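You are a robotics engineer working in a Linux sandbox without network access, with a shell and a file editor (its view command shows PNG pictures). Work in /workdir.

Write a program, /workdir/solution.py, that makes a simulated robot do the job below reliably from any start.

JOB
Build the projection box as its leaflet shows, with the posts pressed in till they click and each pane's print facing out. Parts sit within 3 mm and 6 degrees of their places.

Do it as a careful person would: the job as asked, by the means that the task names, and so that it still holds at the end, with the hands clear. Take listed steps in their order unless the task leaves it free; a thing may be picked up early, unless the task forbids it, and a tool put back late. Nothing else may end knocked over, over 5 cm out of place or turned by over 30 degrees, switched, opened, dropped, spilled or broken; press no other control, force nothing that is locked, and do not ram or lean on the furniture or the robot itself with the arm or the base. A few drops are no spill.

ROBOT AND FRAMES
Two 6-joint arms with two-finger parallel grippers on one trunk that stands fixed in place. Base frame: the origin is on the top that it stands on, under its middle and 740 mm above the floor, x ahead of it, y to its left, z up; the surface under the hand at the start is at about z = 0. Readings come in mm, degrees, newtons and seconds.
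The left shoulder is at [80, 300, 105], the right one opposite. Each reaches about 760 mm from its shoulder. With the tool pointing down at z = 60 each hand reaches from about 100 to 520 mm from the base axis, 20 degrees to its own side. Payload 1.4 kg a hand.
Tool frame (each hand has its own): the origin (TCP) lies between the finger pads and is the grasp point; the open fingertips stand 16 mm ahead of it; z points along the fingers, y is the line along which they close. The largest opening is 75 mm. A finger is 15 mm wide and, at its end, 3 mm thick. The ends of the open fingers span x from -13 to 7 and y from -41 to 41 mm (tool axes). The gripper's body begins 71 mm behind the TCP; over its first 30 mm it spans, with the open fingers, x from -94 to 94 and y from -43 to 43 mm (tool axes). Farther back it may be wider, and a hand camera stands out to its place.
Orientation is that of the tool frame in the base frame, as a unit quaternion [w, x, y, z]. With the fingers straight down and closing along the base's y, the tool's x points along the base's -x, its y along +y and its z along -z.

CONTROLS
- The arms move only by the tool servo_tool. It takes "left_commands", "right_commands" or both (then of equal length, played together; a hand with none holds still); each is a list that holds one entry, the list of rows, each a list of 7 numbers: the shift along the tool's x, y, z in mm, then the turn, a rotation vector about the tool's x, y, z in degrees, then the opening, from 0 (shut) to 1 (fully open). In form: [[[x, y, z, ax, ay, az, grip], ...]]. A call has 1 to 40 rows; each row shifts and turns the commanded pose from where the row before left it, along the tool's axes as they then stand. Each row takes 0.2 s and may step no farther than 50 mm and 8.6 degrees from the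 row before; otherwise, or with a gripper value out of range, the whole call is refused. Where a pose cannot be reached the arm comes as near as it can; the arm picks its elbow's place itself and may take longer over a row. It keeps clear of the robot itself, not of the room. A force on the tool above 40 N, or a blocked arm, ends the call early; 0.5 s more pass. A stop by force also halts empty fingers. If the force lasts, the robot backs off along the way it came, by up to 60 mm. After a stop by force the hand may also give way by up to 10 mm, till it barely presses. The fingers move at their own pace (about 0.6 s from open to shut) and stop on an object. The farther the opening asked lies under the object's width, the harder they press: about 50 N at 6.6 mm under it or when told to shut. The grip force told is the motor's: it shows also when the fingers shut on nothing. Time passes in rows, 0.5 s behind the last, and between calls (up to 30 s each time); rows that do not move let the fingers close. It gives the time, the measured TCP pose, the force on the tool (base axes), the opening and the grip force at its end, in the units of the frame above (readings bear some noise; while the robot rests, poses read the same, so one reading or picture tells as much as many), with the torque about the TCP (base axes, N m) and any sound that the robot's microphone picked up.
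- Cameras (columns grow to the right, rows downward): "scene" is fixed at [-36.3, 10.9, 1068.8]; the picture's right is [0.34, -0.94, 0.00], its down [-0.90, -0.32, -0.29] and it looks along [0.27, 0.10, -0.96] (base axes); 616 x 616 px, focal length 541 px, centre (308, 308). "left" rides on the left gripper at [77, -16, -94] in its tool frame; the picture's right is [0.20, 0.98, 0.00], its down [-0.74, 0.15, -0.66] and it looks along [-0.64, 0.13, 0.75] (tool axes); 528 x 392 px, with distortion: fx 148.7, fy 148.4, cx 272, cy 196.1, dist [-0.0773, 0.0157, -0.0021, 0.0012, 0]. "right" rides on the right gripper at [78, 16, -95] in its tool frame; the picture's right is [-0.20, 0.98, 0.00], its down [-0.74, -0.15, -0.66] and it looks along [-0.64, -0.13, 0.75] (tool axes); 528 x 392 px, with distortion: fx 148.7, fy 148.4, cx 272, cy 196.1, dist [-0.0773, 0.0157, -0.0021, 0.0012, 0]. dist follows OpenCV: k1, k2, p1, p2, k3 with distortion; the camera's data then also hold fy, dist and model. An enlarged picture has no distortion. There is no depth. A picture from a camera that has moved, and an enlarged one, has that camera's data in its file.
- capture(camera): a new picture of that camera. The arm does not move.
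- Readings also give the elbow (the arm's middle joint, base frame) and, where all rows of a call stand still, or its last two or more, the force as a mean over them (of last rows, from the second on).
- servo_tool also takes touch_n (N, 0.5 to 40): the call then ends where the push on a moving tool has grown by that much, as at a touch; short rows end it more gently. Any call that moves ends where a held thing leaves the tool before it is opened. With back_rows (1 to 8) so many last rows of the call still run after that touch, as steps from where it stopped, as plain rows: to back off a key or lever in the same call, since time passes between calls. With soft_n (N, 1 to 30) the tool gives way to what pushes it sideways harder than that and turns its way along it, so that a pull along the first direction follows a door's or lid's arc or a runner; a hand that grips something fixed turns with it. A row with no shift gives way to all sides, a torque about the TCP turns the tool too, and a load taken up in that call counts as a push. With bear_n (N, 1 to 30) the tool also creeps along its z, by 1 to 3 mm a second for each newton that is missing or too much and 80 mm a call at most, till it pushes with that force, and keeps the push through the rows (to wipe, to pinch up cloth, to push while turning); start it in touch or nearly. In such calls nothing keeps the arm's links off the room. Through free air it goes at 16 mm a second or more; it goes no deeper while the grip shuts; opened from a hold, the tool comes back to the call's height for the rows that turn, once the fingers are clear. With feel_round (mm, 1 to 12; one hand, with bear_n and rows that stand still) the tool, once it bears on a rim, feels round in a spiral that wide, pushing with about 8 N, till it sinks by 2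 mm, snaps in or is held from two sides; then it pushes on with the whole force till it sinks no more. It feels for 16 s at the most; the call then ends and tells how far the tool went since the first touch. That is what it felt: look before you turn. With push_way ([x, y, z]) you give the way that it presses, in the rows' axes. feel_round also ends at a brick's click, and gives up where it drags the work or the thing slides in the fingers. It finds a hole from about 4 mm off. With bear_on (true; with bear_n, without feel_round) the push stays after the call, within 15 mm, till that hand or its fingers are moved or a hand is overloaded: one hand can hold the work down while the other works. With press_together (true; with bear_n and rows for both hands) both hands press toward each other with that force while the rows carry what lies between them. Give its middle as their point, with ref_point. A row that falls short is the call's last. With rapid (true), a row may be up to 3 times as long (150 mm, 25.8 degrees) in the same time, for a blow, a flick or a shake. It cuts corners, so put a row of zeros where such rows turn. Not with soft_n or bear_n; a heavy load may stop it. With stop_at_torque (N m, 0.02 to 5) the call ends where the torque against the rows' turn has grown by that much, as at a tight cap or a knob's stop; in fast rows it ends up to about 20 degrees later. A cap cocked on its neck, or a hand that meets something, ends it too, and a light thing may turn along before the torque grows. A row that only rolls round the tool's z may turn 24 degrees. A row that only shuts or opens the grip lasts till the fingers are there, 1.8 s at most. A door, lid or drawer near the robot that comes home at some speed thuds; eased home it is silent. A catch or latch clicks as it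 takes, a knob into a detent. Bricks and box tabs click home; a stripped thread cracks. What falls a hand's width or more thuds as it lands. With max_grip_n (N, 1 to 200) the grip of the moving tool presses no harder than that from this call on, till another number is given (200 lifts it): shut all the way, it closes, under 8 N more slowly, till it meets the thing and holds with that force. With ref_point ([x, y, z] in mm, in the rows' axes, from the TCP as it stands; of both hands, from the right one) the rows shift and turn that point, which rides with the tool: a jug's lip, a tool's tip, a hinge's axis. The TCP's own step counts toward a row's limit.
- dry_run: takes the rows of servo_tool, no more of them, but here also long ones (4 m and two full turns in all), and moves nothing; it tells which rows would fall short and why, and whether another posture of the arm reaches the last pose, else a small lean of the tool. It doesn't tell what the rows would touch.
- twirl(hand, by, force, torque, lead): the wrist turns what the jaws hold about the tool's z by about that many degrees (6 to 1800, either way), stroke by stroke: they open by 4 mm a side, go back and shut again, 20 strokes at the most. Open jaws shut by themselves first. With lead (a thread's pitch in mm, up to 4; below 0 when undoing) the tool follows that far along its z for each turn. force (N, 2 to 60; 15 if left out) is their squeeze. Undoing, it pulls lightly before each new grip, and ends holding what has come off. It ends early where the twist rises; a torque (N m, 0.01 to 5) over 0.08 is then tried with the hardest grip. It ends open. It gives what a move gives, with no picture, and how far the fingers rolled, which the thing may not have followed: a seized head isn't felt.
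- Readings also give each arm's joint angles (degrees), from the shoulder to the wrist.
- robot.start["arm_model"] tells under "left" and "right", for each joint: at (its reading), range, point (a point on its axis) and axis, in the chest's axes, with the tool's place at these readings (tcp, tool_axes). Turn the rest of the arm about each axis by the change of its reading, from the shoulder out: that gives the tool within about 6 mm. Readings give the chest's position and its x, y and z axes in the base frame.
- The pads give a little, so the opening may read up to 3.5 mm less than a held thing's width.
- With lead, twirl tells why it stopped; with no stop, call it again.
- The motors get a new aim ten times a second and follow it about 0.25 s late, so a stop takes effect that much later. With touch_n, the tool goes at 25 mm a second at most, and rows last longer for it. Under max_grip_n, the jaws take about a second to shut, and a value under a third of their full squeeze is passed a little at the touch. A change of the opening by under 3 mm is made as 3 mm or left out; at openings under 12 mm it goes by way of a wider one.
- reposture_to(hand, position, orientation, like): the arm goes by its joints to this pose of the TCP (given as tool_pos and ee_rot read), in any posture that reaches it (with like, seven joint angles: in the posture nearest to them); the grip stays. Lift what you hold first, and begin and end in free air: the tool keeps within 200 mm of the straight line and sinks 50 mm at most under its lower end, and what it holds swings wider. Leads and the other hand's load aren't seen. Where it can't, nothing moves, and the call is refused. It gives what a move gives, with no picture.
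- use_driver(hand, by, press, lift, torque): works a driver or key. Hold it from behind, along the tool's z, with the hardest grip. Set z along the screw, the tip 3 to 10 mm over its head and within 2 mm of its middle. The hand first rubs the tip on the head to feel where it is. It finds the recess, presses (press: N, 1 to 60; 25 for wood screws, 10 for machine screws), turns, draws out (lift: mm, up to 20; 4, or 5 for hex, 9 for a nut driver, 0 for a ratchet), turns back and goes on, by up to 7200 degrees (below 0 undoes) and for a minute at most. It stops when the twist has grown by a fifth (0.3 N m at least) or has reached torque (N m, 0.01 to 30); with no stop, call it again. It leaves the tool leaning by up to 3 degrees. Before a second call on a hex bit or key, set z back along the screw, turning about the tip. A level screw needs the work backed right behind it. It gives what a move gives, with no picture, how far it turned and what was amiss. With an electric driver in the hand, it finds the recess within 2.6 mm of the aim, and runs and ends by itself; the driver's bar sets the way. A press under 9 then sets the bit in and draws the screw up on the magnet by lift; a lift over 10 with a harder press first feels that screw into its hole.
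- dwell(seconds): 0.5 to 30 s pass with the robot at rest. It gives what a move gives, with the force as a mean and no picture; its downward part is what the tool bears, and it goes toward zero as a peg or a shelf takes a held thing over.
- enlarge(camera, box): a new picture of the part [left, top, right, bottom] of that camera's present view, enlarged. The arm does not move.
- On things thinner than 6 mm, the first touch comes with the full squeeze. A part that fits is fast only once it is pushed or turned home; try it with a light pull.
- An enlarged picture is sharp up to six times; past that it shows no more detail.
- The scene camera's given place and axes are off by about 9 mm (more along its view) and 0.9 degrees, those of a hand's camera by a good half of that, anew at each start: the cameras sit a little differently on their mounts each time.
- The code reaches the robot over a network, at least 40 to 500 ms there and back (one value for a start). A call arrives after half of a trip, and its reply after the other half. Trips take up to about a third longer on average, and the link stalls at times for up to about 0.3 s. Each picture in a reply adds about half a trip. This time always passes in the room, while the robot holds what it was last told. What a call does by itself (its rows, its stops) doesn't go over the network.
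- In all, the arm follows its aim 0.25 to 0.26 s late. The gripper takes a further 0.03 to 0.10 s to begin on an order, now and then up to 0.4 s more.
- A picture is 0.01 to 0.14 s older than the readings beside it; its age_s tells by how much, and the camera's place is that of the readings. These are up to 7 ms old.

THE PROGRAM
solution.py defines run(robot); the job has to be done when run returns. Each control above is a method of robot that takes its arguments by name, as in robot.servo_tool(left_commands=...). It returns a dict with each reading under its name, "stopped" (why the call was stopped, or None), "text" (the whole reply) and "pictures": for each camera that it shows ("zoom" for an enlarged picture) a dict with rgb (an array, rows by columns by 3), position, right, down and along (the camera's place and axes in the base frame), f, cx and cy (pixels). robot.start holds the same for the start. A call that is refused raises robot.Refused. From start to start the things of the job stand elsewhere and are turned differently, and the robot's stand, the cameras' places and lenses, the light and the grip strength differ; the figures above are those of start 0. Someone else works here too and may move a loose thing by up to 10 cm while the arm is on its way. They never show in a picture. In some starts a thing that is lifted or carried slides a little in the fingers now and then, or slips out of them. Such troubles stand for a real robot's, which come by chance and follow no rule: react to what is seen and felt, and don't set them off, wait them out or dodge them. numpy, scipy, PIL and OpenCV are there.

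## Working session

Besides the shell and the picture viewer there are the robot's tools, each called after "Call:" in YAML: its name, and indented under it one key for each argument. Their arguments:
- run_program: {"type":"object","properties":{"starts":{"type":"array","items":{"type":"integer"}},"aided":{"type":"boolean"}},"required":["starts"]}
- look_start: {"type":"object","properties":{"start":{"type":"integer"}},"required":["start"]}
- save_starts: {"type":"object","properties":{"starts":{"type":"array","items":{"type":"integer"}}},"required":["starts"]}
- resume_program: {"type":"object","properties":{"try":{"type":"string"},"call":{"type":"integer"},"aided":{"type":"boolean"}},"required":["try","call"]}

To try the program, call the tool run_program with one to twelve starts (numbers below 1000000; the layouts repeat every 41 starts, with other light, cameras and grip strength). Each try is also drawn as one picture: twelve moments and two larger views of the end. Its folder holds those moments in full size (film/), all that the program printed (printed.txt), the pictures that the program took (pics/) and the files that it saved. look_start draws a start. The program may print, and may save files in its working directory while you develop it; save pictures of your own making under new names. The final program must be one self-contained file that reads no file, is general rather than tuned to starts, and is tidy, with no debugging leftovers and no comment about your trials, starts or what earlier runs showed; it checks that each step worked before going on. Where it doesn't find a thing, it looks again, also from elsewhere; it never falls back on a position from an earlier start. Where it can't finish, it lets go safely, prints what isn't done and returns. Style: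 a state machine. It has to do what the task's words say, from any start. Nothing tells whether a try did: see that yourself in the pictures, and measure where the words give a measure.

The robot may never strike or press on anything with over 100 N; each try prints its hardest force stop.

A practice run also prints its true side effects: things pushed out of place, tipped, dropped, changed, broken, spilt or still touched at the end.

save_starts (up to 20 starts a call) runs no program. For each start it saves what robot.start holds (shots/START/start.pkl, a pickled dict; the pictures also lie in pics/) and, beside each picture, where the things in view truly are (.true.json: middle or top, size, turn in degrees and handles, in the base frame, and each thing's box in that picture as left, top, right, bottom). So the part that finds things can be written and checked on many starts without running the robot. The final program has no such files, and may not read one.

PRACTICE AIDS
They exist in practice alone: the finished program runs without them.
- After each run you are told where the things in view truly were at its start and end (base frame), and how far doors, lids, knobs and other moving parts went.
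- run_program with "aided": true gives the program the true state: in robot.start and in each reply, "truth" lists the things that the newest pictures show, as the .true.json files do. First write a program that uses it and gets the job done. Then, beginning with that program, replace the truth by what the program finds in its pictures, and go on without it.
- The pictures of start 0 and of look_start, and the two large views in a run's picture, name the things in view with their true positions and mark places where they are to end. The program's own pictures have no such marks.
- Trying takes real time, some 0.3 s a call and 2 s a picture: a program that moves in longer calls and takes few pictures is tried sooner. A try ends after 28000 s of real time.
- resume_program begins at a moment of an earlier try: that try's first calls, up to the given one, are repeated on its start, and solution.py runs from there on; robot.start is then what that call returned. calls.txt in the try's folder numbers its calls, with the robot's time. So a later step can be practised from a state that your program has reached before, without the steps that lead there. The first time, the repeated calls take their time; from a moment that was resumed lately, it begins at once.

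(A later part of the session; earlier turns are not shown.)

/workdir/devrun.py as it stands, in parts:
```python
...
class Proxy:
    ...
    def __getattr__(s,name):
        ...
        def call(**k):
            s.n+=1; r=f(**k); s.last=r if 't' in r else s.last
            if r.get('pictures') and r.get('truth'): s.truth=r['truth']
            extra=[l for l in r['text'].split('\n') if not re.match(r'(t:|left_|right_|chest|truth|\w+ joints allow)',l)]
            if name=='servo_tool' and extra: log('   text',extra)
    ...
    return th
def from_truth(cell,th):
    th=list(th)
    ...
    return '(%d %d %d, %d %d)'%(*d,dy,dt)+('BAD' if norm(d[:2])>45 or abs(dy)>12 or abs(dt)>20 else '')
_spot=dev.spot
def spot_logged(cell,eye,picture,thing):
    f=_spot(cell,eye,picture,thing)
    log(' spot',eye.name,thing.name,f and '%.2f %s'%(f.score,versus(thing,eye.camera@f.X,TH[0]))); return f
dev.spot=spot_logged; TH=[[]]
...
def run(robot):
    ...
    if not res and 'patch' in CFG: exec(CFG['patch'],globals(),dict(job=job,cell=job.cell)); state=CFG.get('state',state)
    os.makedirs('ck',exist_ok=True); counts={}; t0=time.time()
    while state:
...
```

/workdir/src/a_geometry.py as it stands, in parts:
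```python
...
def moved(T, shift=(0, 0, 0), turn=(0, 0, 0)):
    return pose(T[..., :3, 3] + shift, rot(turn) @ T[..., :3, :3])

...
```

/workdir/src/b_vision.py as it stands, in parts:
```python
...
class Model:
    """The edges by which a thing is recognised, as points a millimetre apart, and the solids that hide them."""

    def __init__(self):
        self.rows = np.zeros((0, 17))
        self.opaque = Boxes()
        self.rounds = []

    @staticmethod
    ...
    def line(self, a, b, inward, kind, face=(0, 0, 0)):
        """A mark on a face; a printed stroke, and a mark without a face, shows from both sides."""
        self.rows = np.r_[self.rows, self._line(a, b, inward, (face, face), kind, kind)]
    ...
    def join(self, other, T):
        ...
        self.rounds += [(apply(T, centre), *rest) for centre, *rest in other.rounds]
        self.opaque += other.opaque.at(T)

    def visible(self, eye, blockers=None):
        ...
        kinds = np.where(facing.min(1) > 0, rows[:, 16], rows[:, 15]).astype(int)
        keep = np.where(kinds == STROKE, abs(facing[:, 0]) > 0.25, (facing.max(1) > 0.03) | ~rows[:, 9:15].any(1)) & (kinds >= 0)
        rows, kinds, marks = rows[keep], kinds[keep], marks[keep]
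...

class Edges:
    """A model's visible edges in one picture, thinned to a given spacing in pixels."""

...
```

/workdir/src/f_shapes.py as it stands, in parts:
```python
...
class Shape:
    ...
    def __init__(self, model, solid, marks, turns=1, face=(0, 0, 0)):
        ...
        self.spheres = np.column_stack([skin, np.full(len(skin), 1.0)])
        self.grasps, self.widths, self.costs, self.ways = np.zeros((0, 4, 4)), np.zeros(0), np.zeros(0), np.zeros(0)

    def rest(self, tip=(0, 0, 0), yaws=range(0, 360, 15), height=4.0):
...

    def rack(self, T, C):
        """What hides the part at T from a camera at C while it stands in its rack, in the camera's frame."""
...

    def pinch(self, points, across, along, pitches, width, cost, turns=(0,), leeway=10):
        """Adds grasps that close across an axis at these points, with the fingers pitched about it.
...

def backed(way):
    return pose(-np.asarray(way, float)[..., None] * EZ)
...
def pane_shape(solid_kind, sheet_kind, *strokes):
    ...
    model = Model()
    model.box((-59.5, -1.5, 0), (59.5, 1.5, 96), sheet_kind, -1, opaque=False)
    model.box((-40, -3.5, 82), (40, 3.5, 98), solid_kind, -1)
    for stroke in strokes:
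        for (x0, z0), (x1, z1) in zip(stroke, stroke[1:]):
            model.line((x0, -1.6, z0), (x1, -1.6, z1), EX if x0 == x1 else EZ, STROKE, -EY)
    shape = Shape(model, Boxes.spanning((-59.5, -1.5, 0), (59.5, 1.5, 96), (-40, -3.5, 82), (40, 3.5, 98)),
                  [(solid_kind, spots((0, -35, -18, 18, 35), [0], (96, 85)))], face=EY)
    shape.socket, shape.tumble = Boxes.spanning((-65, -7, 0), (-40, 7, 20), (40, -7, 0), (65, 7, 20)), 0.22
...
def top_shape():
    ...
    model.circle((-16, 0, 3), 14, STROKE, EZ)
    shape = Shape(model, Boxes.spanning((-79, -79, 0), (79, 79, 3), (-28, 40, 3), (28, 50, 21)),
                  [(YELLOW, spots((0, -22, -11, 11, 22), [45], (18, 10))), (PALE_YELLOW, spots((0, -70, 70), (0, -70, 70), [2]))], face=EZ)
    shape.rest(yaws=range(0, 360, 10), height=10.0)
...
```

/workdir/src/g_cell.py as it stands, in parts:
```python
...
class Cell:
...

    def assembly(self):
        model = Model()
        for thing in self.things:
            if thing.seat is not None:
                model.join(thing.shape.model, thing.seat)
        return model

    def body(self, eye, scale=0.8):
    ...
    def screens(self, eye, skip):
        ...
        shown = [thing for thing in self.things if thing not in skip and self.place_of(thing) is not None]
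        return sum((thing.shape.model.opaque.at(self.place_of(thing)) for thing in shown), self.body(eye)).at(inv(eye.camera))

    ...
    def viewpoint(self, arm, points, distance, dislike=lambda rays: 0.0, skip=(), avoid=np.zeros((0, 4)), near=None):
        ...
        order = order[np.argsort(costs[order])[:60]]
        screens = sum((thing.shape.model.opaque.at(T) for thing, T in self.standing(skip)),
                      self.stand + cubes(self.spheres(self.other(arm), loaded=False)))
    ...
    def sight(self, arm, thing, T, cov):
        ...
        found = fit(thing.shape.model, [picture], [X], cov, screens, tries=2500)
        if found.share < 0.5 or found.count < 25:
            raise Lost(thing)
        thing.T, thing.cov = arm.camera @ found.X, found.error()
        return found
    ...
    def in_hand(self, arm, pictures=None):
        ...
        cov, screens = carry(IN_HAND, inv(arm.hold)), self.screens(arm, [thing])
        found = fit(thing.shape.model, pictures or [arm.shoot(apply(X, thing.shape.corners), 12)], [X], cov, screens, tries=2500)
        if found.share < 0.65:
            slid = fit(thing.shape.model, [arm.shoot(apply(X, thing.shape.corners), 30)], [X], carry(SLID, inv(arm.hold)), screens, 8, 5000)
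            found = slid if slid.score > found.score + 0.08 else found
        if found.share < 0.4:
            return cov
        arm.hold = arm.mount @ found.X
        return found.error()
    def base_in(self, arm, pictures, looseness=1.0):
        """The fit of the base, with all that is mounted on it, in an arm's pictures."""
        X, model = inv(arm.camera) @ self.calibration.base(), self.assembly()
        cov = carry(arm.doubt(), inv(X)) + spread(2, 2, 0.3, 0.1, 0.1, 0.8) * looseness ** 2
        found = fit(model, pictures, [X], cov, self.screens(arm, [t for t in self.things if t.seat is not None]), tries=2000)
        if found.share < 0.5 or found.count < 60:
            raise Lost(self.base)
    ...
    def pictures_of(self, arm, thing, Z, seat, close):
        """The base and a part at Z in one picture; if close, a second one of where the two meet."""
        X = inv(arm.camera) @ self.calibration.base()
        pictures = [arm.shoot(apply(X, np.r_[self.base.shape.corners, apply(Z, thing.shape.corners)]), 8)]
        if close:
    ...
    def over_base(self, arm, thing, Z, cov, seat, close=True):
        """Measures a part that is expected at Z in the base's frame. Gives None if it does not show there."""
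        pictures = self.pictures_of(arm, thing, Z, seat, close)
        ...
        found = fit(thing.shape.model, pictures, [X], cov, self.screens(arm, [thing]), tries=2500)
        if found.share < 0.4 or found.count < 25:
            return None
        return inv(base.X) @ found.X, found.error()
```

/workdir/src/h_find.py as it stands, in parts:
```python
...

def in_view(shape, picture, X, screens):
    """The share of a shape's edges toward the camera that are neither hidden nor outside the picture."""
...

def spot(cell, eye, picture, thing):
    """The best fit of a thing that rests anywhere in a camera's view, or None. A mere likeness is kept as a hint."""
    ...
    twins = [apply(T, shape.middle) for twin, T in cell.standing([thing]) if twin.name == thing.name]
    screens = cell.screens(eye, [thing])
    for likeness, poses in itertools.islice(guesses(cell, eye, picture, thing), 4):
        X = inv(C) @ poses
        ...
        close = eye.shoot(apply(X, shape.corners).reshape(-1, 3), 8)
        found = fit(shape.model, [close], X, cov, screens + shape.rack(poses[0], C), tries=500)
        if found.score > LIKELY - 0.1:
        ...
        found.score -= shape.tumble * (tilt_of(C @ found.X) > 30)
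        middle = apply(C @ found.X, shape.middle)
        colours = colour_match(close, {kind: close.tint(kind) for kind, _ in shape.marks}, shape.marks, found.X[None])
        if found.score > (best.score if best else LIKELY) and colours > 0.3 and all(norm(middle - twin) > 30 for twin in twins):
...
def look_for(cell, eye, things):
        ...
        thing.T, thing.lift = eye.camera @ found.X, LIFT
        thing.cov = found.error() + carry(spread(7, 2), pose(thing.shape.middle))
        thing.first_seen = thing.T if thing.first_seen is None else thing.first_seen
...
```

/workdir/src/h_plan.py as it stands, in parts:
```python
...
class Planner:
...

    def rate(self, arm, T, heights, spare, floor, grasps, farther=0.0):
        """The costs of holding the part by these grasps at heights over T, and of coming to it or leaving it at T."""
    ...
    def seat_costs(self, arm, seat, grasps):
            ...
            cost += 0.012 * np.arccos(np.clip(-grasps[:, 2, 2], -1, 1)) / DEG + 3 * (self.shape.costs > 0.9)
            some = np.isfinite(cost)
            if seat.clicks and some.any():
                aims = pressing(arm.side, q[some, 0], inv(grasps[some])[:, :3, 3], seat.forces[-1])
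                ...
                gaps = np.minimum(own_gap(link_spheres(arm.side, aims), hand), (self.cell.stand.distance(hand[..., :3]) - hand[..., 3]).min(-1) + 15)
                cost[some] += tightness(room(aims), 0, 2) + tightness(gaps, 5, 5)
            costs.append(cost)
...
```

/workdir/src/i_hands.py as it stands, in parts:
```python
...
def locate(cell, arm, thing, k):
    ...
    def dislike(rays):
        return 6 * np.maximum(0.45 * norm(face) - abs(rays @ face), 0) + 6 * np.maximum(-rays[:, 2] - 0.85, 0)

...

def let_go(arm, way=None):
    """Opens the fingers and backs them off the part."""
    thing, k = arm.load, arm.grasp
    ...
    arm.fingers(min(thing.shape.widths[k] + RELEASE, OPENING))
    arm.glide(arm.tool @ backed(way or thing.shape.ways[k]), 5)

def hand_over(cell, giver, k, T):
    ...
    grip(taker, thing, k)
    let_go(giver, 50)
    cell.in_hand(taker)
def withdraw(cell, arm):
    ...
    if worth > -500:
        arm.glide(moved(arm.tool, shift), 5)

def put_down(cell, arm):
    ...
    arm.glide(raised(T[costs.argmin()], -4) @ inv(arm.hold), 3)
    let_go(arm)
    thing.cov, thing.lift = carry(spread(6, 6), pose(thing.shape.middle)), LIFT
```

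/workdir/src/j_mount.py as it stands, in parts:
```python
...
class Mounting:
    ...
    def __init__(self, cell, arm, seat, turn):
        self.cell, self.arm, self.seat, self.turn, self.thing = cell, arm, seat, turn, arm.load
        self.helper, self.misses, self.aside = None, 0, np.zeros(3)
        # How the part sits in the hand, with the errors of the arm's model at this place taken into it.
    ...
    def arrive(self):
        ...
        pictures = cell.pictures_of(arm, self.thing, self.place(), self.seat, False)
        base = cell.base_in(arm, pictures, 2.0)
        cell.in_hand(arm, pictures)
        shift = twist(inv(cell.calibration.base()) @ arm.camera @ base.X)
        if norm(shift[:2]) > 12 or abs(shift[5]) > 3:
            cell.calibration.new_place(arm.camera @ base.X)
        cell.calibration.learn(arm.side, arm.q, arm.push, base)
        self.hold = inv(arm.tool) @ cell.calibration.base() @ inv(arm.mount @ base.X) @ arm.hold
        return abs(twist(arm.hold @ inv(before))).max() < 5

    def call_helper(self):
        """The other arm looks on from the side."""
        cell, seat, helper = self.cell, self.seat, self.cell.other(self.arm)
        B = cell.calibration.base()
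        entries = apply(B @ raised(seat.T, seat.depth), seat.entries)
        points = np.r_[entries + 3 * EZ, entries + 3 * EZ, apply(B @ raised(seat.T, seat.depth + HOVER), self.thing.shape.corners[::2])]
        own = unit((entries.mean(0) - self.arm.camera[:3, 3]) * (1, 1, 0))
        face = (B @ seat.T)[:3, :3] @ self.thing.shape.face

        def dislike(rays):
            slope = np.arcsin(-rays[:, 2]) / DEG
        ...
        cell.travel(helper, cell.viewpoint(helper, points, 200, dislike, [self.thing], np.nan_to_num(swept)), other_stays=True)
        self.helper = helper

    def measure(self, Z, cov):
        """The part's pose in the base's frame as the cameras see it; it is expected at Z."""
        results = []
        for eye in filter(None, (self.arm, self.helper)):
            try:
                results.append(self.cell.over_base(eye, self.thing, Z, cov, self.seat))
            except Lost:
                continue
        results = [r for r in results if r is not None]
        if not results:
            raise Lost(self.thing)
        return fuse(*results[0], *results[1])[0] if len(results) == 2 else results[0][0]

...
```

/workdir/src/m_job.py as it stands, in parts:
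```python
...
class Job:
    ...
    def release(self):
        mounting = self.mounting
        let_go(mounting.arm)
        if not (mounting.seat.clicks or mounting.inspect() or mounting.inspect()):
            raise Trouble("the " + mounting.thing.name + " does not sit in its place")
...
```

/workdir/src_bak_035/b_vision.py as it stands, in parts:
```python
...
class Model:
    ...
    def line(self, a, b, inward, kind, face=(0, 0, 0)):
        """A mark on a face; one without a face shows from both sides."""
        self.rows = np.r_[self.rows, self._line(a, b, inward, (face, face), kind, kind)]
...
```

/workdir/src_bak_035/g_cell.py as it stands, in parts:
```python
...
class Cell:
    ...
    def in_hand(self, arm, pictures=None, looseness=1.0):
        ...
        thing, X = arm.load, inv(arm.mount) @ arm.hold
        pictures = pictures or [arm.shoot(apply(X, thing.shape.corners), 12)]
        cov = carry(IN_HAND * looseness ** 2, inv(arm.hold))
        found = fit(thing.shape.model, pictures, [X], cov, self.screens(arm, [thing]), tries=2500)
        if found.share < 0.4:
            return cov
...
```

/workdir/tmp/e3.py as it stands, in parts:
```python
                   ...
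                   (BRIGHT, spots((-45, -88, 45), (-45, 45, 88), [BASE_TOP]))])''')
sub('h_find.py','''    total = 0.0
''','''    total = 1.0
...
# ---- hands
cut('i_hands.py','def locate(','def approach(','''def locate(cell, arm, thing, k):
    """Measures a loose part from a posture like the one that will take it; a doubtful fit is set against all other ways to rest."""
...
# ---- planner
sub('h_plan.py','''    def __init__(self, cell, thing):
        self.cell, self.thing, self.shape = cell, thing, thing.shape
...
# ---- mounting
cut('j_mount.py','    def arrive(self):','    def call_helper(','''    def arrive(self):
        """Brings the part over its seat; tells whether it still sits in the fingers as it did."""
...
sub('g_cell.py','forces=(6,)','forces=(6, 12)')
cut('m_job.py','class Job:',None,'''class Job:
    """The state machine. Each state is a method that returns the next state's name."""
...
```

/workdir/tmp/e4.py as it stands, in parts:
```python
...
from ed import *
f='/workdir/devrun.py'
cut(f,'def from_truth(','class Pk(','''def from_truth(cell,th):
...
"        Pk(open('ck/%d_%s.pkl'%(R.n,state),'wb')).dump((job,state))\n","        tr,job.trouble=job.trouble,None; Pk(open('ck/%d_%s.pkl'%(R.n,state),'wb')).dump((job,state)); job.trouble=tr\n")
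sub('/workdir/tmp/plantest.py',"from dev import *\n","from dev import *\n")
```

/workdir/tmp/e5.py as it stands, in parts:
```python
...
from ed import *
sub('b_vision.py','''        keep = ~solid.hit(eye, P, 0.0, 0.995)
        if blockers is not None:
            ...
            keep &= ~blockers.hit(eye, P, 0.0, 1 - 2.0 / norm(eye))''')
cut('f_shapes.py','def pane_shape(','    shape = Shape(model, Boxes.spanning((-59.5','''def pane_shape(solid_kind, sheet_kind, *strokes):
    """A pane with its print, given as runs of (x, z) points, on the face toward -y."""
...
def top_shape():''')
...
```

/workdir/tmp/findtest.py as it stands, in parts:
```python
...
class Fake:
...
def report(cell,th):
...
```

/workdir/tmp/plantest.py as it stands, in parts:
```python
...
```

View /workdir/tmp/v.png

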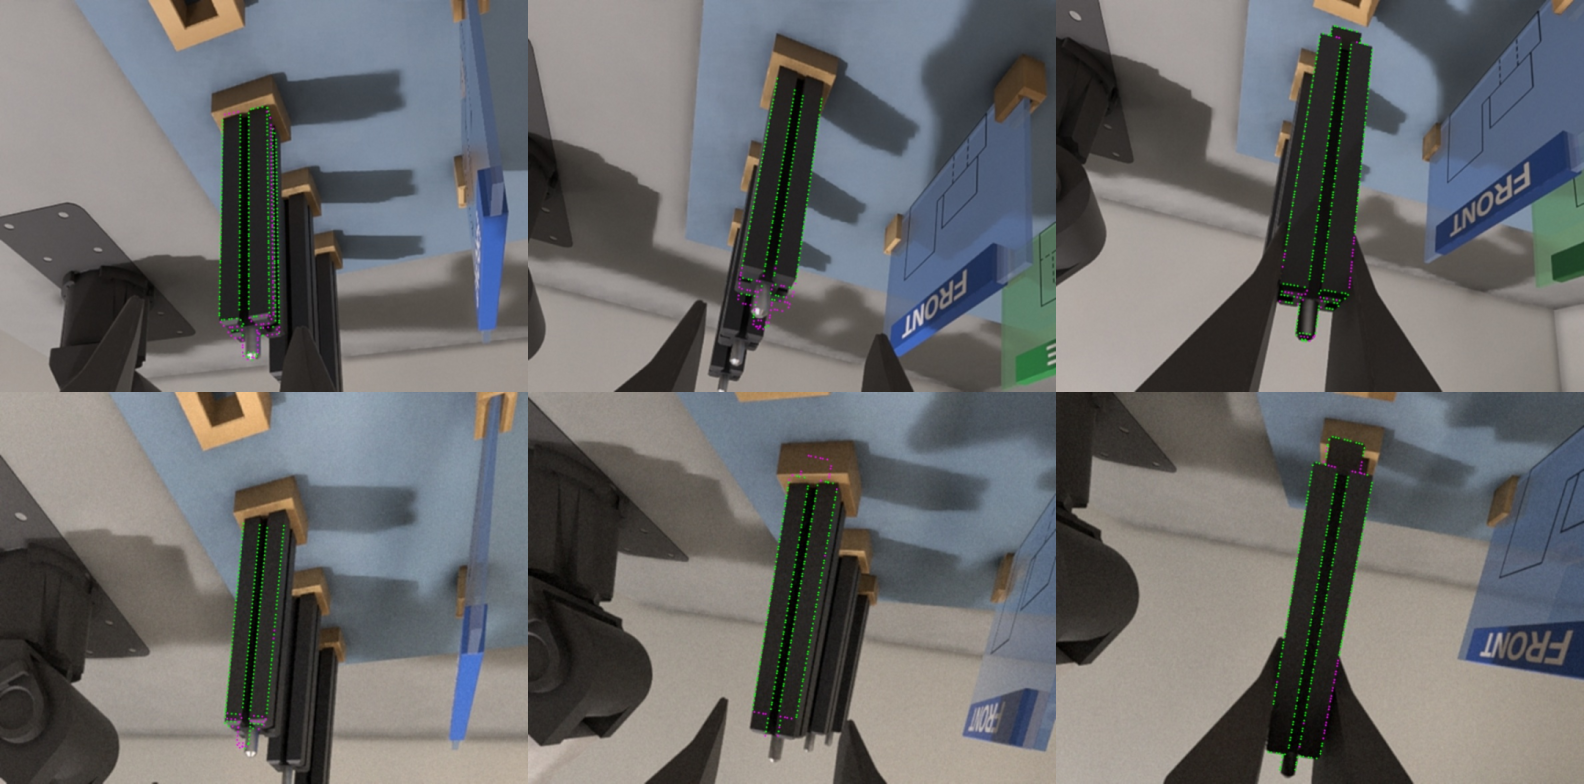

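```bash
cd /workdir && cat > tmp/e1.py <<'EOF'
from ed import *
sub('b_vision.py',
'''    """The edges by which a thing is recognised, as points a millimetre apart, and the solids that hide them."""
''','''    """The edges by which a thing is recognised, as points a millimetre apart, and the solids that hide them.
    Tinted sheets hide only the edges of other things."""
''',
"        self.opaque = Boxes()\n        self.rounds = []\n","        self.opaque, self.tinted = Boxes(), Boxes()\n        self.rounds = []\n",
"        self.opaque += other.opaque.at(T)\n","        self.opaque += other.screen(T)\n\n    def screen(self, T):\n        return (self.opaque + self.tinted).at(T)\n",
"np.where(kinds == STROKE, abs(facing[:, 0]) > 0.25, (facing.max(1) > 0.03) | ~rows[:, 9:15].any(1)) & (kinds >= 0)",
"((facing.max(1) > np.where(kinds == STROKE, 0.25, 0.03)) | ~rows[:, 9:15].any(1)) & (kinds >= 0)",
"A mark on a face; a printed stroke, and a mark without a face, shows from both sides.","A mark on a face; one without a face shows from both sides.",
'''class Edges:
''','''def in_view(model, picture, X, blockers):
    """The share of a model's edges toward the camera that are neither hidden nor outside the picture."""
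    eye = inv(X)[:3, 3]
    shown = picture.holds(picture.project(apply(X, model.visible(eye, blockers.at(inv(X)))[0])), 3)
    return shown.sum() / max(len(model.visible(eye)[0]), 1)


class Edges:
''')
cut('h_find.py','def in_view(','def spot(','')
sub('f_shapes.py',
'''    model.box((-59.5, -1.5, 0), (59.5, 1.5, 96), sheet_kind, -1, opaque=False)
    model.box((-40, -3.5, 82), (40, 3.5, 98), solid_kind, -1)
''','''    sheet = (-59.5, -1.5, 0), (59.5, 1.5, 97.3)
    model.box(*sheet, sheet_kind, -1, opaque=False)
    model.box((-44, -3.5, 80), (44, 3.5, 98), solid_kind, -1)
    model.tinted = Boxes.spanning(*sheet)
''',
"model.line((x0, -1.6, z0), (x1, -1.6, z1)","model.line((x0, -1.8, z0 - 0.3), (x1, -1.8, z1 - 0.3)",
"Shape(model, Boxes.spanning((-59.5, -1.5, 0), (59.5, 1.5, 96), (-40, -3.5, 82), (40, 3.5, 98)),\n                  [(solid_kind","Shape(model, model.tinted + model.opaque, [(solid_kind",
"    shape = Shape(model, Boxes.spanning((-79, -79, 0), (79, 79, 3), (-28, 40, 3), (28, 50, 21)),\n",
"    model.tinted = Boxes.spanning((-79, -79, 0), (79, 79, 3))\n    shape = Shape(model, model.tinted + model.opaque,\n",
"    def rack(self, T, C):",'''    def grounded(self, T, eye):
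        """The pose T slid along the line of sight till the part is as high as it rests."""
        rest = max((rests[0] for rests in self.rests), key=lambda R: R[2, :3] @ T[2, :3])
        middle = apply(T, self.middle)
        return moved(T, (middle - eye) * (apply(rest, self.middle)[2] - middle[2]) / (middle[2] - eye[2]))

    def rack(self, T, C):''')
sub('g_cell.py',
"sum((thing.shape.model.opaque.at(self.place_of(thing)) for thing in shown)","sum((thing.shape.model.screen(self.place_of(thing)) for thing in shown)",
"sum((thing.shape.model.opaque.at(T) for thing, T in self.standing(skip))","sum((thing.shape.model.screen(T) for thing, T in self.standing(skip))",
'''    def assembly(self):
        model = Model()
        for thing in self.things:
            if thing.seat is not None:
                model.join(thing.shape.model, thing.seat)
        return model
''','''    def parts_of(self, thing):
        return [part for part in self.things if part.seat is not None] if thing is self.base else [thing]

    def model_of(self, thing):
        """A thing's edges; those of the base come with all that is mounted on it."""
        if thing is not self.base:
            return thing.shape.model
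        model = Model()
        for part in self.parts_of(thing):
            model.join(part.shape.model, part.seat)
        return model
''',
'''        X, model = inv(arm.camera) @ self.calibration.base(), self.assembly()
''','''        X = inv(arm.camera) @ self.calibration.base()
''',
"fit(model, pictures, [X], cov, self.screens(arm, [t for t in self.things if t.seat is not None]), tries=2000)",
"fit(self.model_of(self.base), pictures, [X], cov, self.screens(arm, self.parts_of(self.base)), tries=2000)",
"        if found.share < 0.5 or found.count < 60:","        if found.share < 0.55 or found.count < 100:",
'''        found = fit(thing.shape.model, pictures or [arm.shoot(apply(X, thing.shape.corners), 12)], [X], cov, screens, tries=2500)
        if found.share < 0.65:
''','''        pictures = pictures or [arm.shoot(apply(X, thing.shape.corners), 12)]
        found = fit(thing.shape.model, pictures, [X], cov, screens, tries=2500)
        if found.share < 0.7 and in_view(thing.shape.model, pictures[0], X, screens) > 0.4:
''',
"        if found.share < 0.4:\n            return cov\n","        if found.score < 0.5:\n            return cov\n",
'''        """Measures a part that is expected at Z in the base's frame. Gives None if it does not show there."""''',
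'''        """Measures a part that is expected at Z in the base's frame."""''',
'''        if found.share < 0.4 or found.count < 25:
            return None
        return inv(base.X) @ found.X, found.error()''','''        if found.share < 0.5 or found.count < 25:
            raise Lost(thing)
        return inv(base.X) @ found.X, found.error() + carry(3 * base.cov, inv(Z))''')
sub('h_find.py',
"    screens = cell.screens(eye, [thing])\n","    model, screens = cell.model_of(thing), cell.screens(eye, cell.parts_of(thing))\n",
"in_view(shape, ","in_view(model, ","fit(shape.model, [close]","fit(model, [close]",
"        middle = apply(C @ found.X, shape.middle)\n",
"        if eye is cell.scene:\n            found.X = inv(C) @ shape.grounded(C @ found.X, C[:3, 3])\n        middle = apply(C @ found.X, shape.middle)\n",
"carry(spread(7, 2), pose(thing.shape.middle))","carry(spread(6, 1.5), pose(thing.shape.middle))")
sub('i_hands.py',"        return 6 * np.maximum(0.45 * norm(face) - abs(rays @ face), 0) + 6 * np.maximum(-rays[:, 2] - 0.85, 0)",
"        return 6 * np.maximum(0.45 * norm(face) - abs(rays @ face), 0) + 6 * np.maximum(abs(rays[:, 2] + 0.77) - 0.08, 0)")
cut('j_mount.py','        base = cell.base_in(arm, pictures, 2.0)\n','    def call_helper','''        cell.in_hand(arm, pictures)
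        self.hold = arm.hold
        try:
            self.hold = inv(arm.tool) @ self.find_base(arm, pictures) @ arm.tool @ arm.hold
        except Lost:
            self.blind = True
        return abs(twist(arm.hold @ inv(before))).max() < 5

    def find_base(self, arm, pictures):
        """Teaches the arm's model where the base shows; gives the error that is left of that model."""
        calibration, base = self.cell.calibration, self.cell.base_in(arm, pictures, 2.0)
        shift = twist(inv(calibration.base()) @ arm.camera @ base.X)
        if norm(shift[:2]) > 12 or abs(shift[5]) > 3:
            calibration.new_place(arm.camera @ base.X)
        calibration.learn(arm.side, arm.q, arm.push, base)
        return calibration.base() @ inv(arm.camera @ base.X)

''')
sub('j_mount.py',"        self.helper, self.misses, self.aside = None, 0, np.zeros(3)","        self.helper, self.blind, self.misses, self.aside = None, False, 0, np.zeros(3)",
"        self.helper = helper\n",'''        self.helper = helper
        if self.blind:
            self.find_base(helper, cell.pictures_of(helper, self.thing, self.place(), seat, False))
            self.gauge(2.0)
''',
'''        results = []
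        for eye in filter(None, (self.arm, self.helper)):
            try:
                results.append(self.cell.over_base(eye, self.thing, Z, cov, self.seat))
            except Lost:
                continue
        results = [r for r in results if r is not None]
        if not results:
            raise Lost(self.thing)
''','''        results = []
        for eye in (self.arm, self.helper)[self.blind:]:
            try:
                results.append(self.cell.over_base(eye, self.thing, Z, cov, self.seat))
            except Lost:
                if eye is self.helper and not results:
                    raise
''')
# dev logging against the truth
sub('/workdir/devrun.py',"            if r.get('pictures') and r.get('truth'): s.truth=r['truth']\n",
"            if r.get('pictures') and r.get('truth'): s.truth=r['truth']; watch(s.truth)\n",
"R=None\n",'''R=None; SEEN=[]; JOB=[None]
def watch(th):
    held=[NAMES[a.load.name] for a in JOB[0].cell.arms if a.load] if JOB[0] else []
    for u in th:
        if u['name'] in held or u['name']=='grooved post': continue
        c=[v for v in SEEN if v['name']==u['name'] and (u['name']!='parts board' or norm(np.subtract(u['centre'],v['centre']))<200)]
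        if not c: SEEN.append(dict(u)); continue
        d=np.subtract(u['centre'],c[0]['centre']); y=wrap(u['yaw']-c[0]['yaw'])
        if norm(d)>2.5 or (abs(y)>1.5 and 'boss' not in u['name']): log('SHIFT',u['name'],d.round(),round(y),'tilt',u['tilt']); c[0].update(u)
def true_error(t,T):
    cell=JOB[0].cell; b=[v for v in SEEN if v['name']==NAMES['base']]
    if not b or not cell.calibration.places: return ''
    return versus(t,flat(*b[0]['centre'][:2],0,b[0]['yaw'])@inv(cell.calibration.base())@T,R.truth)
''',
"_spot=dev.spot\n","wrap_after(Cell,'sight',lambda c,r,arm,t,*a:('true error',true_error(t,t.T)))\n_spot=dev.spot\n",
"versus(thing,eye.camera@f.X,TH[0])","versus(thing,eye.camera@f.X,R.truth)",
"    os.makedirs('ck',exist_ok=True);","    JOB[0]=job; os.makedirs('ck',exist_ok=True);")
cut('/workdir/tmp/plantest.py','def from_truth','def seats','''NAMES['leaflet']='projection box leaflet'
def from_truth(cell,th):
    th=list(th)
    for t in cell.things:
        c=[u for u in th if u['name']==NAMES[t.name]]
        if not c and t.name=='leaflet': c=[dict(centre=[620,0,0],yaw=-90,tilt=0)]; th+=c
        if not c: t.T=flat(2000,0,0,0); continue
        u=c[0]; th.remove(u); T=flat(*u['centre'],u['yaw'])
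        if t.name=='boss' and u['tilt']>45: T=T@pose(R=about(1,u['tilt']))
        t.T=T@pose(-t.shape.middle); t.cov=carry(spread(4,4,3,*[1+u['tilt']*.7]*2,2),pose(t.shape.middle))
        if t.name=='leaflet': t.T=flat(u['centre'][0]-90,u['centre'][1],0,u['yaw']+90)
        t.first_seen=t.T
    cell.base.T[2,3]=0; cell.calibration.new_place(cell.base.T)
    for a in cell.arms: a.q=PARK[a.side]
''')
EOF
cd tmp && python e1.py && cat > ft.py <<'EOF'
from plantest import *
# best joint margin for mounting the panes and the top, by grasp family
for s in range(41):
    cell=Cell(Fake(s)); from_truth(cell,alltruth(s)); line='%2d (%3d %4d %4d)'%(s,*cell.base.T[:2,3],yaw_of(cell.base.T))
    for seat in seats():
        t=[t for t in cell.things if t.name==seat.name and t.seat is None][0]
        if seat.depth==100 or seat.name=='top':
            P=Planner(cell,t); sh=t.shape; line+=' |'
            for deep,rise in ((0,22),(0,8),(25,8)):
                best=-99
                for arm in cell.arms:
                    if seat.name=='top' and deep: continue
                    G=raised(sh.grasps,-deep)[sh.costs<.9]; T=cell.calibration.base()@seat.T
                    q=arm.readings(np.stack([raised(T,h)@G for h in (0,seat.depth/2,seat.depth+rise)],1))
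                    ok=P.space(arm,21).clearance(q).min(1)>1.5
                    best=max(best,room(q).min(1)[ok].max(initial=-99))
                line+=' %3d'%best if best>-99 else ''
        t.seat=seat.T
    print(line,flush=True)
EOF
timeout 570 python ft.py
```

```text
 0 (217  118  -81) |  51  51  55 |  32  33  30 |  51  54
 1 (262  167  -45) |  30  31  33 |  64  67  54 |  62  62
 2 (281  103  101) |  42  43  39 |  32  32  32 |  51  54
 3 (206   60  -91) |  49  50  46 |  16  19  20 |  56  60
 4 (203   38  147) |  34  36  38 |  17  20  22 |  44  48
 5 (331   51 -166) |  43  43  36 |  44  46  42 |  55  58
 6 (210   67  153) |  32  32  36 |  49  52  54 |  47  50
 7 (246    4  105) |  44  47  50 |  37  37  36 |  46  49
 8 (231   91  -73) |  49  49  50 |  42  42  43 |  44  45
 9 (253 -210 -159) |  30  30  33 |  63  67  48 |  74  74
10 (375  155  -21) |  48  48  44 |  57  60  30 |  72  72
11 (374   97   97) |  32  34  28 |  41  44  44 |  44  47
12 (294   92  163) |  36  38  40 |  55  55  58 |  59  59
13 (264  157  178) |  29  29  32 |  64  64  55 |  59  61
14 (260  194   86) |  58  60  39 |  27  28  30 |  71  71
15 (231   62  -29) |  38  41  43 |  50  53  52 |  64  64
16 (242  126  172) |  29  29  32 |  56  56  58 |  61  61
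17 (264 -170 -152) |  33  33  36 |  65  68  51 |  67  67
18 (287  125 -108) |  62  62  57 |  40  43  39 |  65  65
19 (267  146  174) |  30  30  33 |  62  62  56 |  60  63
20 (222  129   85) |  62  63  52 |  27  29  27 |  63  66
21 (385  129   91) |  31  37  15 |  46  46  41 |  50  51
22 (312  -33  -62) |  50  54  55 |  46  46  43 |  62  62
23 (329  167  135) |  41  44  41 |  60  62  40 |  66  66
24 (252   45  -40) |  44  46  42 |  50  53  49 |  63  64
25 (271  133   10) |  39  39  36 |  44  46  33 |  48  52
26 (336  165   19) |  52  52  43 |  34  34  33 |  43  43
27 (300  169 -164) |  29  32  29 |  49  49  43 |  42  45
28 (302  168 -142) |  53  54  33 |  32  33  36 |  65  65
29 (334  187  -90) |  60  62  46 |  39  42  42 |  52  52
30 (336 -230   78) |   6  10  13 |  38  40  42 |  49  49
31 (242 -144  161) |  43  43  42 |  51  51  48 |  44  48
32 (337  178  115) |  36  36  36 |  34  40  33 |  47  48
33 (277 -179  107) |  64  66  48 |  36  36  35 |  70  70
34 (261  131  -57) |  35  35  35 |  58  58  53 |  52  55
35 (373 -148 -112) |  38  41  39 |  37  39  41 |  50  50
36 (289  123 -174) |  32  35  31 |  58  58  52 |  49  52
37 (366  136   89) |  41  45  14 |  42  42  41 |  54  55
38 (333  116  179) |  39  39  38 |  60  60  52 |  51  54
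39 (361  133   84) |  49  51  20 |  42  42  42 |  60  60
40 (322 -199  157) |  51  53  40 |  39  42  29 |  44  44
```

```bash
cd /workdir/tmp && cat > ft2.py <<'EOF'
from plantest import *
s=int(sys.argv[1]); name=sys.argv[2]
cell=Cell(Fake(s)); from_truth(cell,alltruth(s))
for seat in seats():
    t=[t for t in cell.things if t.name==seat.name and t.seat is None][0]
    if seat.name.startswith(name):
        P=Planner(cell,t); sh=t.shape
        for arm in cell.arms:
            G=sh.grasps; T=cell.calibration.base()@seat.T
            q=arm.readings(np.stack([raised(T,h)@G for h in (0,seat.depth/2,seat.depth+RISE)]+[T@G@backed(sh.ways*f) for f in (.5,1)],1))
            cl=P.space(arm,21).clearance(q); r=room(q); c=P.seat_costs(arm,seat,G)[0]
            for k in np.argsort(-np.minimum(r.min(1),3*cl.min(1)))[:7]:
                print(arm.name[0],k,G[k,:3,3].round(),'z',G[k,:3,2].round(1),'y',G[k,1,1].round(),'room',r[k].round(),'cl',cl[k].round(),'way',sh.ways[k],'%.1f'%c[k])
        break
    t.seat=seat.T
EOF
python ft2.py 3 green; python ft2.py 30 blue
```

```text
l 109 [30.  0. 94.] z [ 0.3  0.  -0.9] y -1.0 room [12. 12. -2. 13. 15.] cl [ 1. 28. 28. 16. 18.] way 40.0 inf
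l 106 [24.  0. 91.] z [ 0.5  0.  -0.9] y 1.0 room [29. 17. -1. 24. 18.] cl [ 9. 22. 22. 10. -1.] way 45.0 inf
l 27 [ 2.  0. 94.] z [ 0.3  0.  -1. ] y -1.0 room [15. 11. -6. 16. 13.] cl [ 6. 18. 18. 13.  8.] way 40.0 inf
l 108 [24.  0. 92.] z [ 0.3  0.  -0.9] y 1.0 room [23. 12. -8. 19. 14.] cl [ 8. 31. 32. 20. 19.] way 40.0 inf
l 111 [30.  0. 93.] z [ 0.2  0.  -1. ] y -1.0 room [ 8.  8. -9.  9.  9.] cl [14. 31. 45. 19. 27.] way 35.0 inf
l 29 [ 2.  0. 93.] z [ 0.2  0.  -1. ] y -1.0 room [13.  9. -9. 13. 12.] cl [10. 26. 26. 19. 22.] way 35.0 inf
l 85 [-26.   0.  93.] z [ 0.2  0.  -1. ] y -1.0 room [ 18.   8. -10.  15.  11.] cl [-2.  4.  4.  1. -2.] way 35.0 inf
r 106 [24.  0. 91.] z [ 0.5  0.  -0.9] y 1.0 room [28. 17. -1. 23. 17.] cl [ 9. 22. 22. 11. -0.] way 45.0 inf
r 109 [30.  0. 94.] z [ 0.3  0.  -0.9] y -1.0 room [14. 14. -3. 15. 16.] cl [ 1. 30. 31. 16. 20.] way 40.0 inf
r 27 [ 2.  0. 94.] z [ 0.3  0.  -1. ] y -1.0 room [17. 11. -7. 17. 13.] cl [ 6. 18. 18. 13.  8.] way 40.0 inf
r 108 [24.  0. 92.] z [ 0.3  0.  -0.9] y 1.0 room [23. 12. -7. 19. 14.] cl [ 8. 31. 33. 20. 19.] way 40.0 inf
r 111 [30.  0. 93.] z [ 0.2  0.  -1. ] y -1.0 room [10.  9. -9. 10. 11.] cl [14. 31. 47. 19. 27.] way 35.0 inf
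r 29 [ 2.  0. 93.] z [ 0.2  0.  -1. ] y -1.0 room [15.  9. -9. 15. 12.] cl [10. 29. 29. 19. 25.] way 35.0 inf
r 85 [-26.   0.  93.] z [ 0.2  0.  -1. ] y -1.0 room [ 19.   8. -10.  15.  11.] cl [-2.  4.  4.  1. -2.] way 35.0 inf
l 63 [ 4.  0. 88.] z [-1.   0.  -0.3] y -1.0 room [35. 35. 22. 32. 29.] cl [-6. 32. 53.  1.  1.] way 80.0 inf
l 171 [48.  0. 64.] z [-0.9  0.  -0.5] y 1.0 room [-20. -20. -20. -17. -14.] cl [-7.  0. 49.  0.  2.] way 50.0 inf
l 124 [29.  0. 94.] z [-0.9  0.  -0.5] y 1.0 room [-22. -22. -22. -19. -16.] cl [ 0. 11. 63.  0.  6.] way 60.0 inf
l 56 [ 1.  0. 94.] z [-0.9  0.  -0.5] y 1.0 room [-25. -25. -25. -22. -18.] cl [-5.  4. 50.  0.  8.] way 70.0 inf
l 58 [ 1.  0. 94.] z [-0.9  0.  -0.4] y 1.0 room [-29. -29. -29. -25. -21.] cl [-7.  2. 43.  0.  7.] way 80.0 inf
l 126 [30.  0. 94.] z [-0.9  0.  -0.3] y 1.0 room [-32. -32. -32. -29. -25.] cl [ 0.  6. 48.  0.  2.] way 60.0 inf
l 60 [ 2.  0. 94.] z [-0.9  0.  -0.3] y 1.0 room [-34. -34. -34. -31. -26.] cl [-8.  1. 36.  0.  4.] way 80.0 inf
r 101 [24.  0. 89.] z [ 0.9  0.  -0.5] y 1.0 room [28. 24.  7. 21.  7.] cl [12. 19. 66. 23. 21.] way 70.0 1.9
r 102 [24.  0. 90.] z [ 0.8  0.  -0.6] y 1.0 room [33. 21.  4. 24. 15.] cl [12. 33. 66. 34. 35.] way 55.0 2.6
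r 13 [-0.  0. 94.] z [ 0.8  0.  -0.6] y -1.0 room [28. 17.  1. 19. 10.] cl [ 0. 13. 63.  0.  9.] way 60.0 inf
r 15 [-0.  0. 94.] z [ 0.7  0.  -0.7] y -1.0 room [28. 17.  0. 20. 12.] cl [ 1. 19. 64.  1. 10.] way 55.0 inf
r 104 [24.  0. 90.] z [ 0.6  0.  -0.8] y 1.0 room [29. 18.  0. 23. 16.] cl [11. 32. 65. 29. 48.] way 50.0 inf
r 17 [ 0.  0. 94.] z [ 0.6  0.  -0.8] y -1.0 room [27. 16. -0. 20. 14.] cl [ 1. 23. 64.  3. 11.] way 50.0 inf
r 154 [-46.   0.  64.] z [ 0.5  0.  -0.9] y -1.0 room [26. 15. -1. 18. 10.] cl [ 0.  1. 57.  0.  5.] way 65.0 inf
```

```bash
cd /workdir && cat > tmp/e1.py <<'EOF'
from ed import *
cut('f_shapes.py','    def pinch(self','def backed(','''    def exit(self, poses, ways, width):
        """How far an open hand has to go through these poses to be well clear of the part; NaN if it would brush it."""
        away = np.minimum(*(self.clearance(poses, w) for w in (0, width + RELEASE))) > 12
        last = away.argmax() if away.any() else len(ways) - 1
        return ways[last] if self.clearance(poses[:last + 1], width + RELEASE).min() > 1 else np.nan

    def pinch(self, points, across, along, pitches, width, cost, turns=(0,), leeway=10):
        """Adds grasps that close across an axis at these points, with the fingers pitched about it.
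        The hand comes to a grasp along the fingers (way), and leaves a mounted part upward (rise)."""
        backs, ways = np.arange(0, leeway + 1, 2.0), np.arange(5, 81, 5.0)
        for point, pitch, flip in itertools.product(points, pitches, (1, -1)):
            y = flip * np.array(across, float)
            z = rot(np.multiply(across, pitch)) @ along
            R = np.column_stack([np.cross(y, z), y, z])
            options = pose(point - R @ (-3, 0, 3) - backs[:, None] * z, R)
            clear = self.clearance(options, width + 4) > 1.5
            G = options[clear.argmax()]
            way, rise = self.exit(G @ backed(ways), ways, width), self.exit(moved(G, ways[:, None] * EZ), ways, width)
            if clear.any() and way > 0:
                self.grasps = np.r_[self.grasps, pose(R=about(2, turns)) @ G]
                row = width, cost + 0.05 * backs[clear.argmax()], max(way, 30), rise if cost < 1 else np.nan
                self.widths, self.costs, self.ways, self.rises = np.c_[[self.widths, self.costs, self.ways, self.rises],
                                                                       np.tile(row, (len(turns), 1)).T]


''')
sub('f_shapes.py',"        self.grasps, self.widths, self.costs, self.ways = np.zeros((0, 4, 4)), np.zeros(0), np.zeros(0), np.zeros(0)\n",
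"        self.grasps = np.zeros((0, 4, 4))\n        self.widths, self.costs, self.ways, self.rises = np.zeros((4, 0))\n")
cut('h_plan.py','    def rate(self','            some = np.isfinite(cost)\n','''    def rate(self, arm, tools, spare, floor, daring, other=np.zeros((0, 4))):
        """The cost of each grasp for which the tool has to pass through these poses, and the postures."""
        shape = self.shape
        q = arm.readings(np.stack(tools, 1))
        gaps = np.full(len(q), -999.0)
        for width in np.unique(shape.widths):
            some = (room(q).min(1) > 0) & (shape.widths == width)
            if some.any():
                gaps[some] = self.space(arm, width + spare, other, floor).clearance(q[some]).min(1)
        costs = tightness(room(q).min(1) + 2 * daring, 5, 4) + tightness(gaps + 2 * daring, 1.5, 4)
        return costs + shape.costs + self.thing.grudges[arm.side], q

    def pick_costs(self, arm):
        shape, T, other = self.shape, self.thing.T, self.cell.other(arm)
        tools = [raised(T, h) @ shape.grasps for h in (0, self.thing.lift)]
        tools += [T @ shape.grasps @ backed((shape.ways + STAND_OFF) * f) for f in (0.5, 1)]
        floor = np.clip(apply(T, shape.corners)[:, 2].min() - 4, 0, 8)
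        parked = self.cell.spheres(other, PARK[other.side], OPENING, False) + (0, 0, 0, 15)
        return self.rate(arm, tools, APPROACH * (1 - 0.4 * self.daring), floor, self.daring, parked)[0]

    def seat_costs(self, arm, seat, grasps):
        """The costs of mounting the part by each grasp, and the best of the part's like turns for each.
        More is dared with the grasp that the hand has now, since it never is quite the one that was planned."""
        costs, daring = [], self.daring + (np.arange(len(grasps)) == arm.grasp) * (arm.load is self.thing)
        for turn in self.shape.turns:
            T = self.cell.calibration.base() @ seat.T @ turn
            tools = [raised(T, h) @ grasps for h in (0, seat.depth / 2, seat.depth + RISE)]
            cost, q = self.rate(arm, tools + [moved(tools[0], self.shape.rises[:, None] * EZ)], RELEASE, 0.0, daring)
            cost += 0.012 * np.arccos(np.clip(-grasps[:, 2, 2], -1, 1)) / DEG
''')
sub('h_plan.py',"                cost[some] += tightness(room(aims), 0, 2) + tightness(gaps, 5, 5)","                cost[some] += tightness(room(aims) + daring[some], 1, 2) + tightness(gaps + 2 * daring[some], 7, 5)")
sub('b_vision.py',"def in_view(","def in_view(")
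sub('a_geometry.py',"    return pose(T[..., :3, 3] + shift, rot(turn) @ T[..., :3, :3])","    return pose(T[..., :3, 3] + shift, rot(turn) @ T[..., :3, :3])")
sub('i_hands.py','''def let_go(arm, way=None):
    """Opens the fingers and backs them off the part."""''','''def let_go(arm, shift):
    """Opens the fingers and takes them off the part by a shift."""''',
"    arm.glide(arm.tool @ backed(way or thing.shape.ways[k]), 5)","    arm.glide(moved(arm.tool, shift), 5)",
"    let_go(giver, 50)","    let_go(giver, -50 * giver.tool[:3, 2])",
"    let_go(arm)\n","    let_go(arm, -thing.shape.ways[arm.grasp] * arm.tool[:3, 2])\n")
sub('m_job.py',"        let_go(mounting.arm)\n","        let_go(mounting.arm, mounting.thing.shape.rises[mounting.arm.grasp] * EZ)\n")
cut('/workdir/tmp/plantest.py',"if __name__",None,'''if __name__=='__main__':
  for s in map(int,sys.argv[1:]):
    job=Job(Fake(s)); cell=job.cell; from_truth(cell,alltruth(s)); line='%2d'%s
    while any(job.open_seats()):
        t0=time.time(); best=None
        ss=next(filter(None,job.open_seats())); seat=max(ss,key=lambda s: apply(cell.calibration.base(), s.T[:3, 3])[0])
        ts=[t for t in cell.things if t.name==seat.name and t.seat is None]; t=ts[0]
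        for d in (0,1):
            for u in ts:
                if u.T[0,3]<1500: best=Planner(cell,u,d).plan(seat,best.cost if best else np.inf) or best
            if best: break
        if best is None: line+=' %s:%s'%(seat.name[:2],'NONE' if t.T[0,3]<1500 else '?')
        else: t=best.thing; line+=' %s:%s%.0f'%(seat.name[:2],''.join(a.name[0].upper() for a,k in best.holds),best.cost)+'!'*d+('(%ds)'%(time.time()-t0) if time.time()-t0>8 else '')
        t.seat=seat.T; seat.thing=t
    print(line,flush=True)
''')
EOF
cd tmp && python e1.py && python - <<'EOF'
from plantest import *
for f in (block_shape,boss_shape,post_shape,front_shape,top_shape):
    t0=time.time(); s=f(); print(f.__name__,len(s.grasps),np.isfinite(s.rises).sum(),np.unique(s.rises[np.isfinite(s.rises)]),'%.1f'%(time.time()-t0))
EOF
(timeout 560 python plantest.py $(seq 0 2 40) > p0.txt 2>&1 & timeout 560 python plantest.py $(seq 1 2 40) > p1.txt 2>&1; wait); sort -n p0.txt p1.txt
```

```text
block_shape 138 56 [40. 45. 50. 60. 70. 75. 80.] 0.1
boss_shape 348 228 [30. 35. 40. 45. 55. 65. 75. 80.] 0.1
post_shape 220 200 [50. 55. 60. 65. 70. 80.] 0.1
front_shape 180 134 [35. 40. 45. 50. 55. 60. 65. 80.] 0.2
top_shape 112 47 [30.] 0.2
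 0 bl:L1 bo:L2 po:L0 po:L0 po:R1 po:LRLR13 gr:L2 bl:R1 to:L2
 1 bl:L1 bo:L2! po:L0 po:L1 po:R1 po:LRL8! gr:RLR8 bl:L0 to:L1
 2 bl:L1 bo:L1 po:L0 po:L0 po:R2 po:L3 bl:LRL7 gr:R2 to:L1
 3 bl:L0 bo:L2 po:L0 po:R1 po:L3 po:R3 gr:L3 bl:L1 to:L2
 4 bl:L1 bo:LR6 po:L0 po:L1 po:L4 po:RLR9 bl:LRL7 gr:LRL8 to:LRL8
 5 bl:L1 bo:L1 po:L0 po:L1 po:R1 po:L1 bl:LR5 gr:RLR9 to:L2
 6 bl:L2 bo:L1 po:L0 po:L0 po:R2 po:LRL8 bl:LRL7 gr:R3 to:L2
 7 bl:L1 bo:RL5 po:L0 po:L1 po:R1 po:R3 bl:LRL7 gr:RLR9 to:L1
 8 bl:L1 bo:L2 po:L0 po:L0 po:R1 po:LRLR12 gr:RLR7 bl:L0 to:L1
 9 bl:L1 bo:R1 po:R0 po:R0 po:RLRL12 po:R2 bl:RLR7 gr:RLRL10 to:RLR7
10 bl:L1 bo:L2 po:L0 po:L0 po:LRL6 po:LRL6 gr:RLR8 bl:L0 to:L1
11 bl:L0 bo:L1 po:L0 po:L0 po:L0 po:L1 bl:LRL7 gr:LRL7 to:L1
12 bl:L0 bo:LR8 po:L0 po:L1 po:L7 po:LRL7 bl:LRL7 gr:R5 to:L1
13 bl:L0 bo:L1 po:L0 po:L0 po:R1 po:L2 bl:LRL7 gr:R1 to:L1
14 bl:L0 bo:LR5 po:L0 po:L0 po:R2 po:L1 bl:RLR7 gr:LRL7 to:L3
15 bl:LRL10 bo:L2 po:L0 po:L1 po:R2 po:LRL6 gr:RLR8 bl:L2 to:L1
16 bl:L1 bo:L1 po:L0 po:L0 po:RLR7 po:R2 bl:LRL7 gr:R1 to:L1
17 bl:R1 bo:R1 po:R0 po:R0 po:RLRL12 po:R2 bl:RLR7 gr:RLRL10 to:R1
18 bl:L0 bo:? po:L0 po:L0 po:LRL7 po:L1 gr:L1 bl:R1 to:L3
19 bl:L0 bo:L1 po:L0 po:L0 po:R2 po:R1 bl:LRL7 gr:R1 to:L1
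20 bl:L0 bo:L1 po:L0 po:L0 po:RLR8 po:LRL6 bl:RLR7 gr:LRL7 to:LRL8
21 bl:L0 bo:L1 po:L0 po:L0 po:L0 po:L1 bl:LRL8 gr:LRL7 to:L1
22 bl:L1 bo:R1 po:L1 po:R1 po:R1 po:R3 gr:RLR8 bl:RLR10 to:LRL7
23 bl:L0 bo:L1 po:L0 po:L0 po:L1 po:LRL7 bl:LRL7 gr:R2 to:LRL7
24 bl:L3! bo:L2 po:L0 po:L1 po:R3 po:L5 gr:RLR8 bl:L1 to:LRL7
25 bl:L1 bo:L2 po:L0 po:L0 po:R1 po:LRL7 gr:LRL7 bl:L1 to:L1
26 bl:L0 bo:L2 po:L0 po:L0 po:L0 po:L2 gr:LRL7 bl:L1 to:L1
27 bl:L1 bo:L1 po:L0 po:L0 po:L1 po:LRL7 bl:LRL7 gr:L1 to:L1
28 bl:L0 bo:L1 po:L0 po:L0 po:L1 po:LRLR14 bl:R1 gr:L1 to:L2
29 bl:L1 bo:L1 po:L0 po:L0 po:R1 po:L0 gr:L1 bl:R1 to:L2
30 bl:R1 bo:R2 po:R0 po:R0 po:R0 po:R2 bl:R3 gr:RL6 to:LRL8
31 bl:L1 bo:R1 po:R0 po:R0 po:R1 po:RLRL15 bl:RL5 gr:RLR8 to:R2
32 bl:L1 bo:L1 po:L0 po:L0 po:L0 po:L1 bl:LRL7 gr:LRL7 to:LRL7
33 bl:R0 bo:L2 po:R0 po:R0 po:RLRL12 po:R1 bl:RL5 gr:RLR7 to:L1
34 bl:L1 bo:L2 po:L0 po:L0 po:L1 po:RLR9 gr:RLR7 bl:L0 to:L4
35 bl:R0 bo:L2 po:R1 po:R0 po:R0 po:R2 gr:R1 bl:RLR7 to:R2
36 bl:L4 bo:L1 po:L0 po:L0 po:L0 po:L2 bl:LRL7 gr:R1 to:L2
37 bl:L1 bo:L1 po:L0 po:L0 po:L1 po:L1 bl:RLR8 gr:LRL7 to:L1
38 bl:L2 bo:L1 po:L0 po:L0 po:L1 po:L1 bl:LRL7 gr:R1 to:L1
39 bl:L1 bo:L1 po:L0 po:L0 po:L2 po:L1 bl:RLR8 gr:LRL7 to:L2
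40 bl:R1 bo:R1 po:R0 po:R0 po:R1 po:R2 bl:RL5 gr:RLR7 to:R2
```

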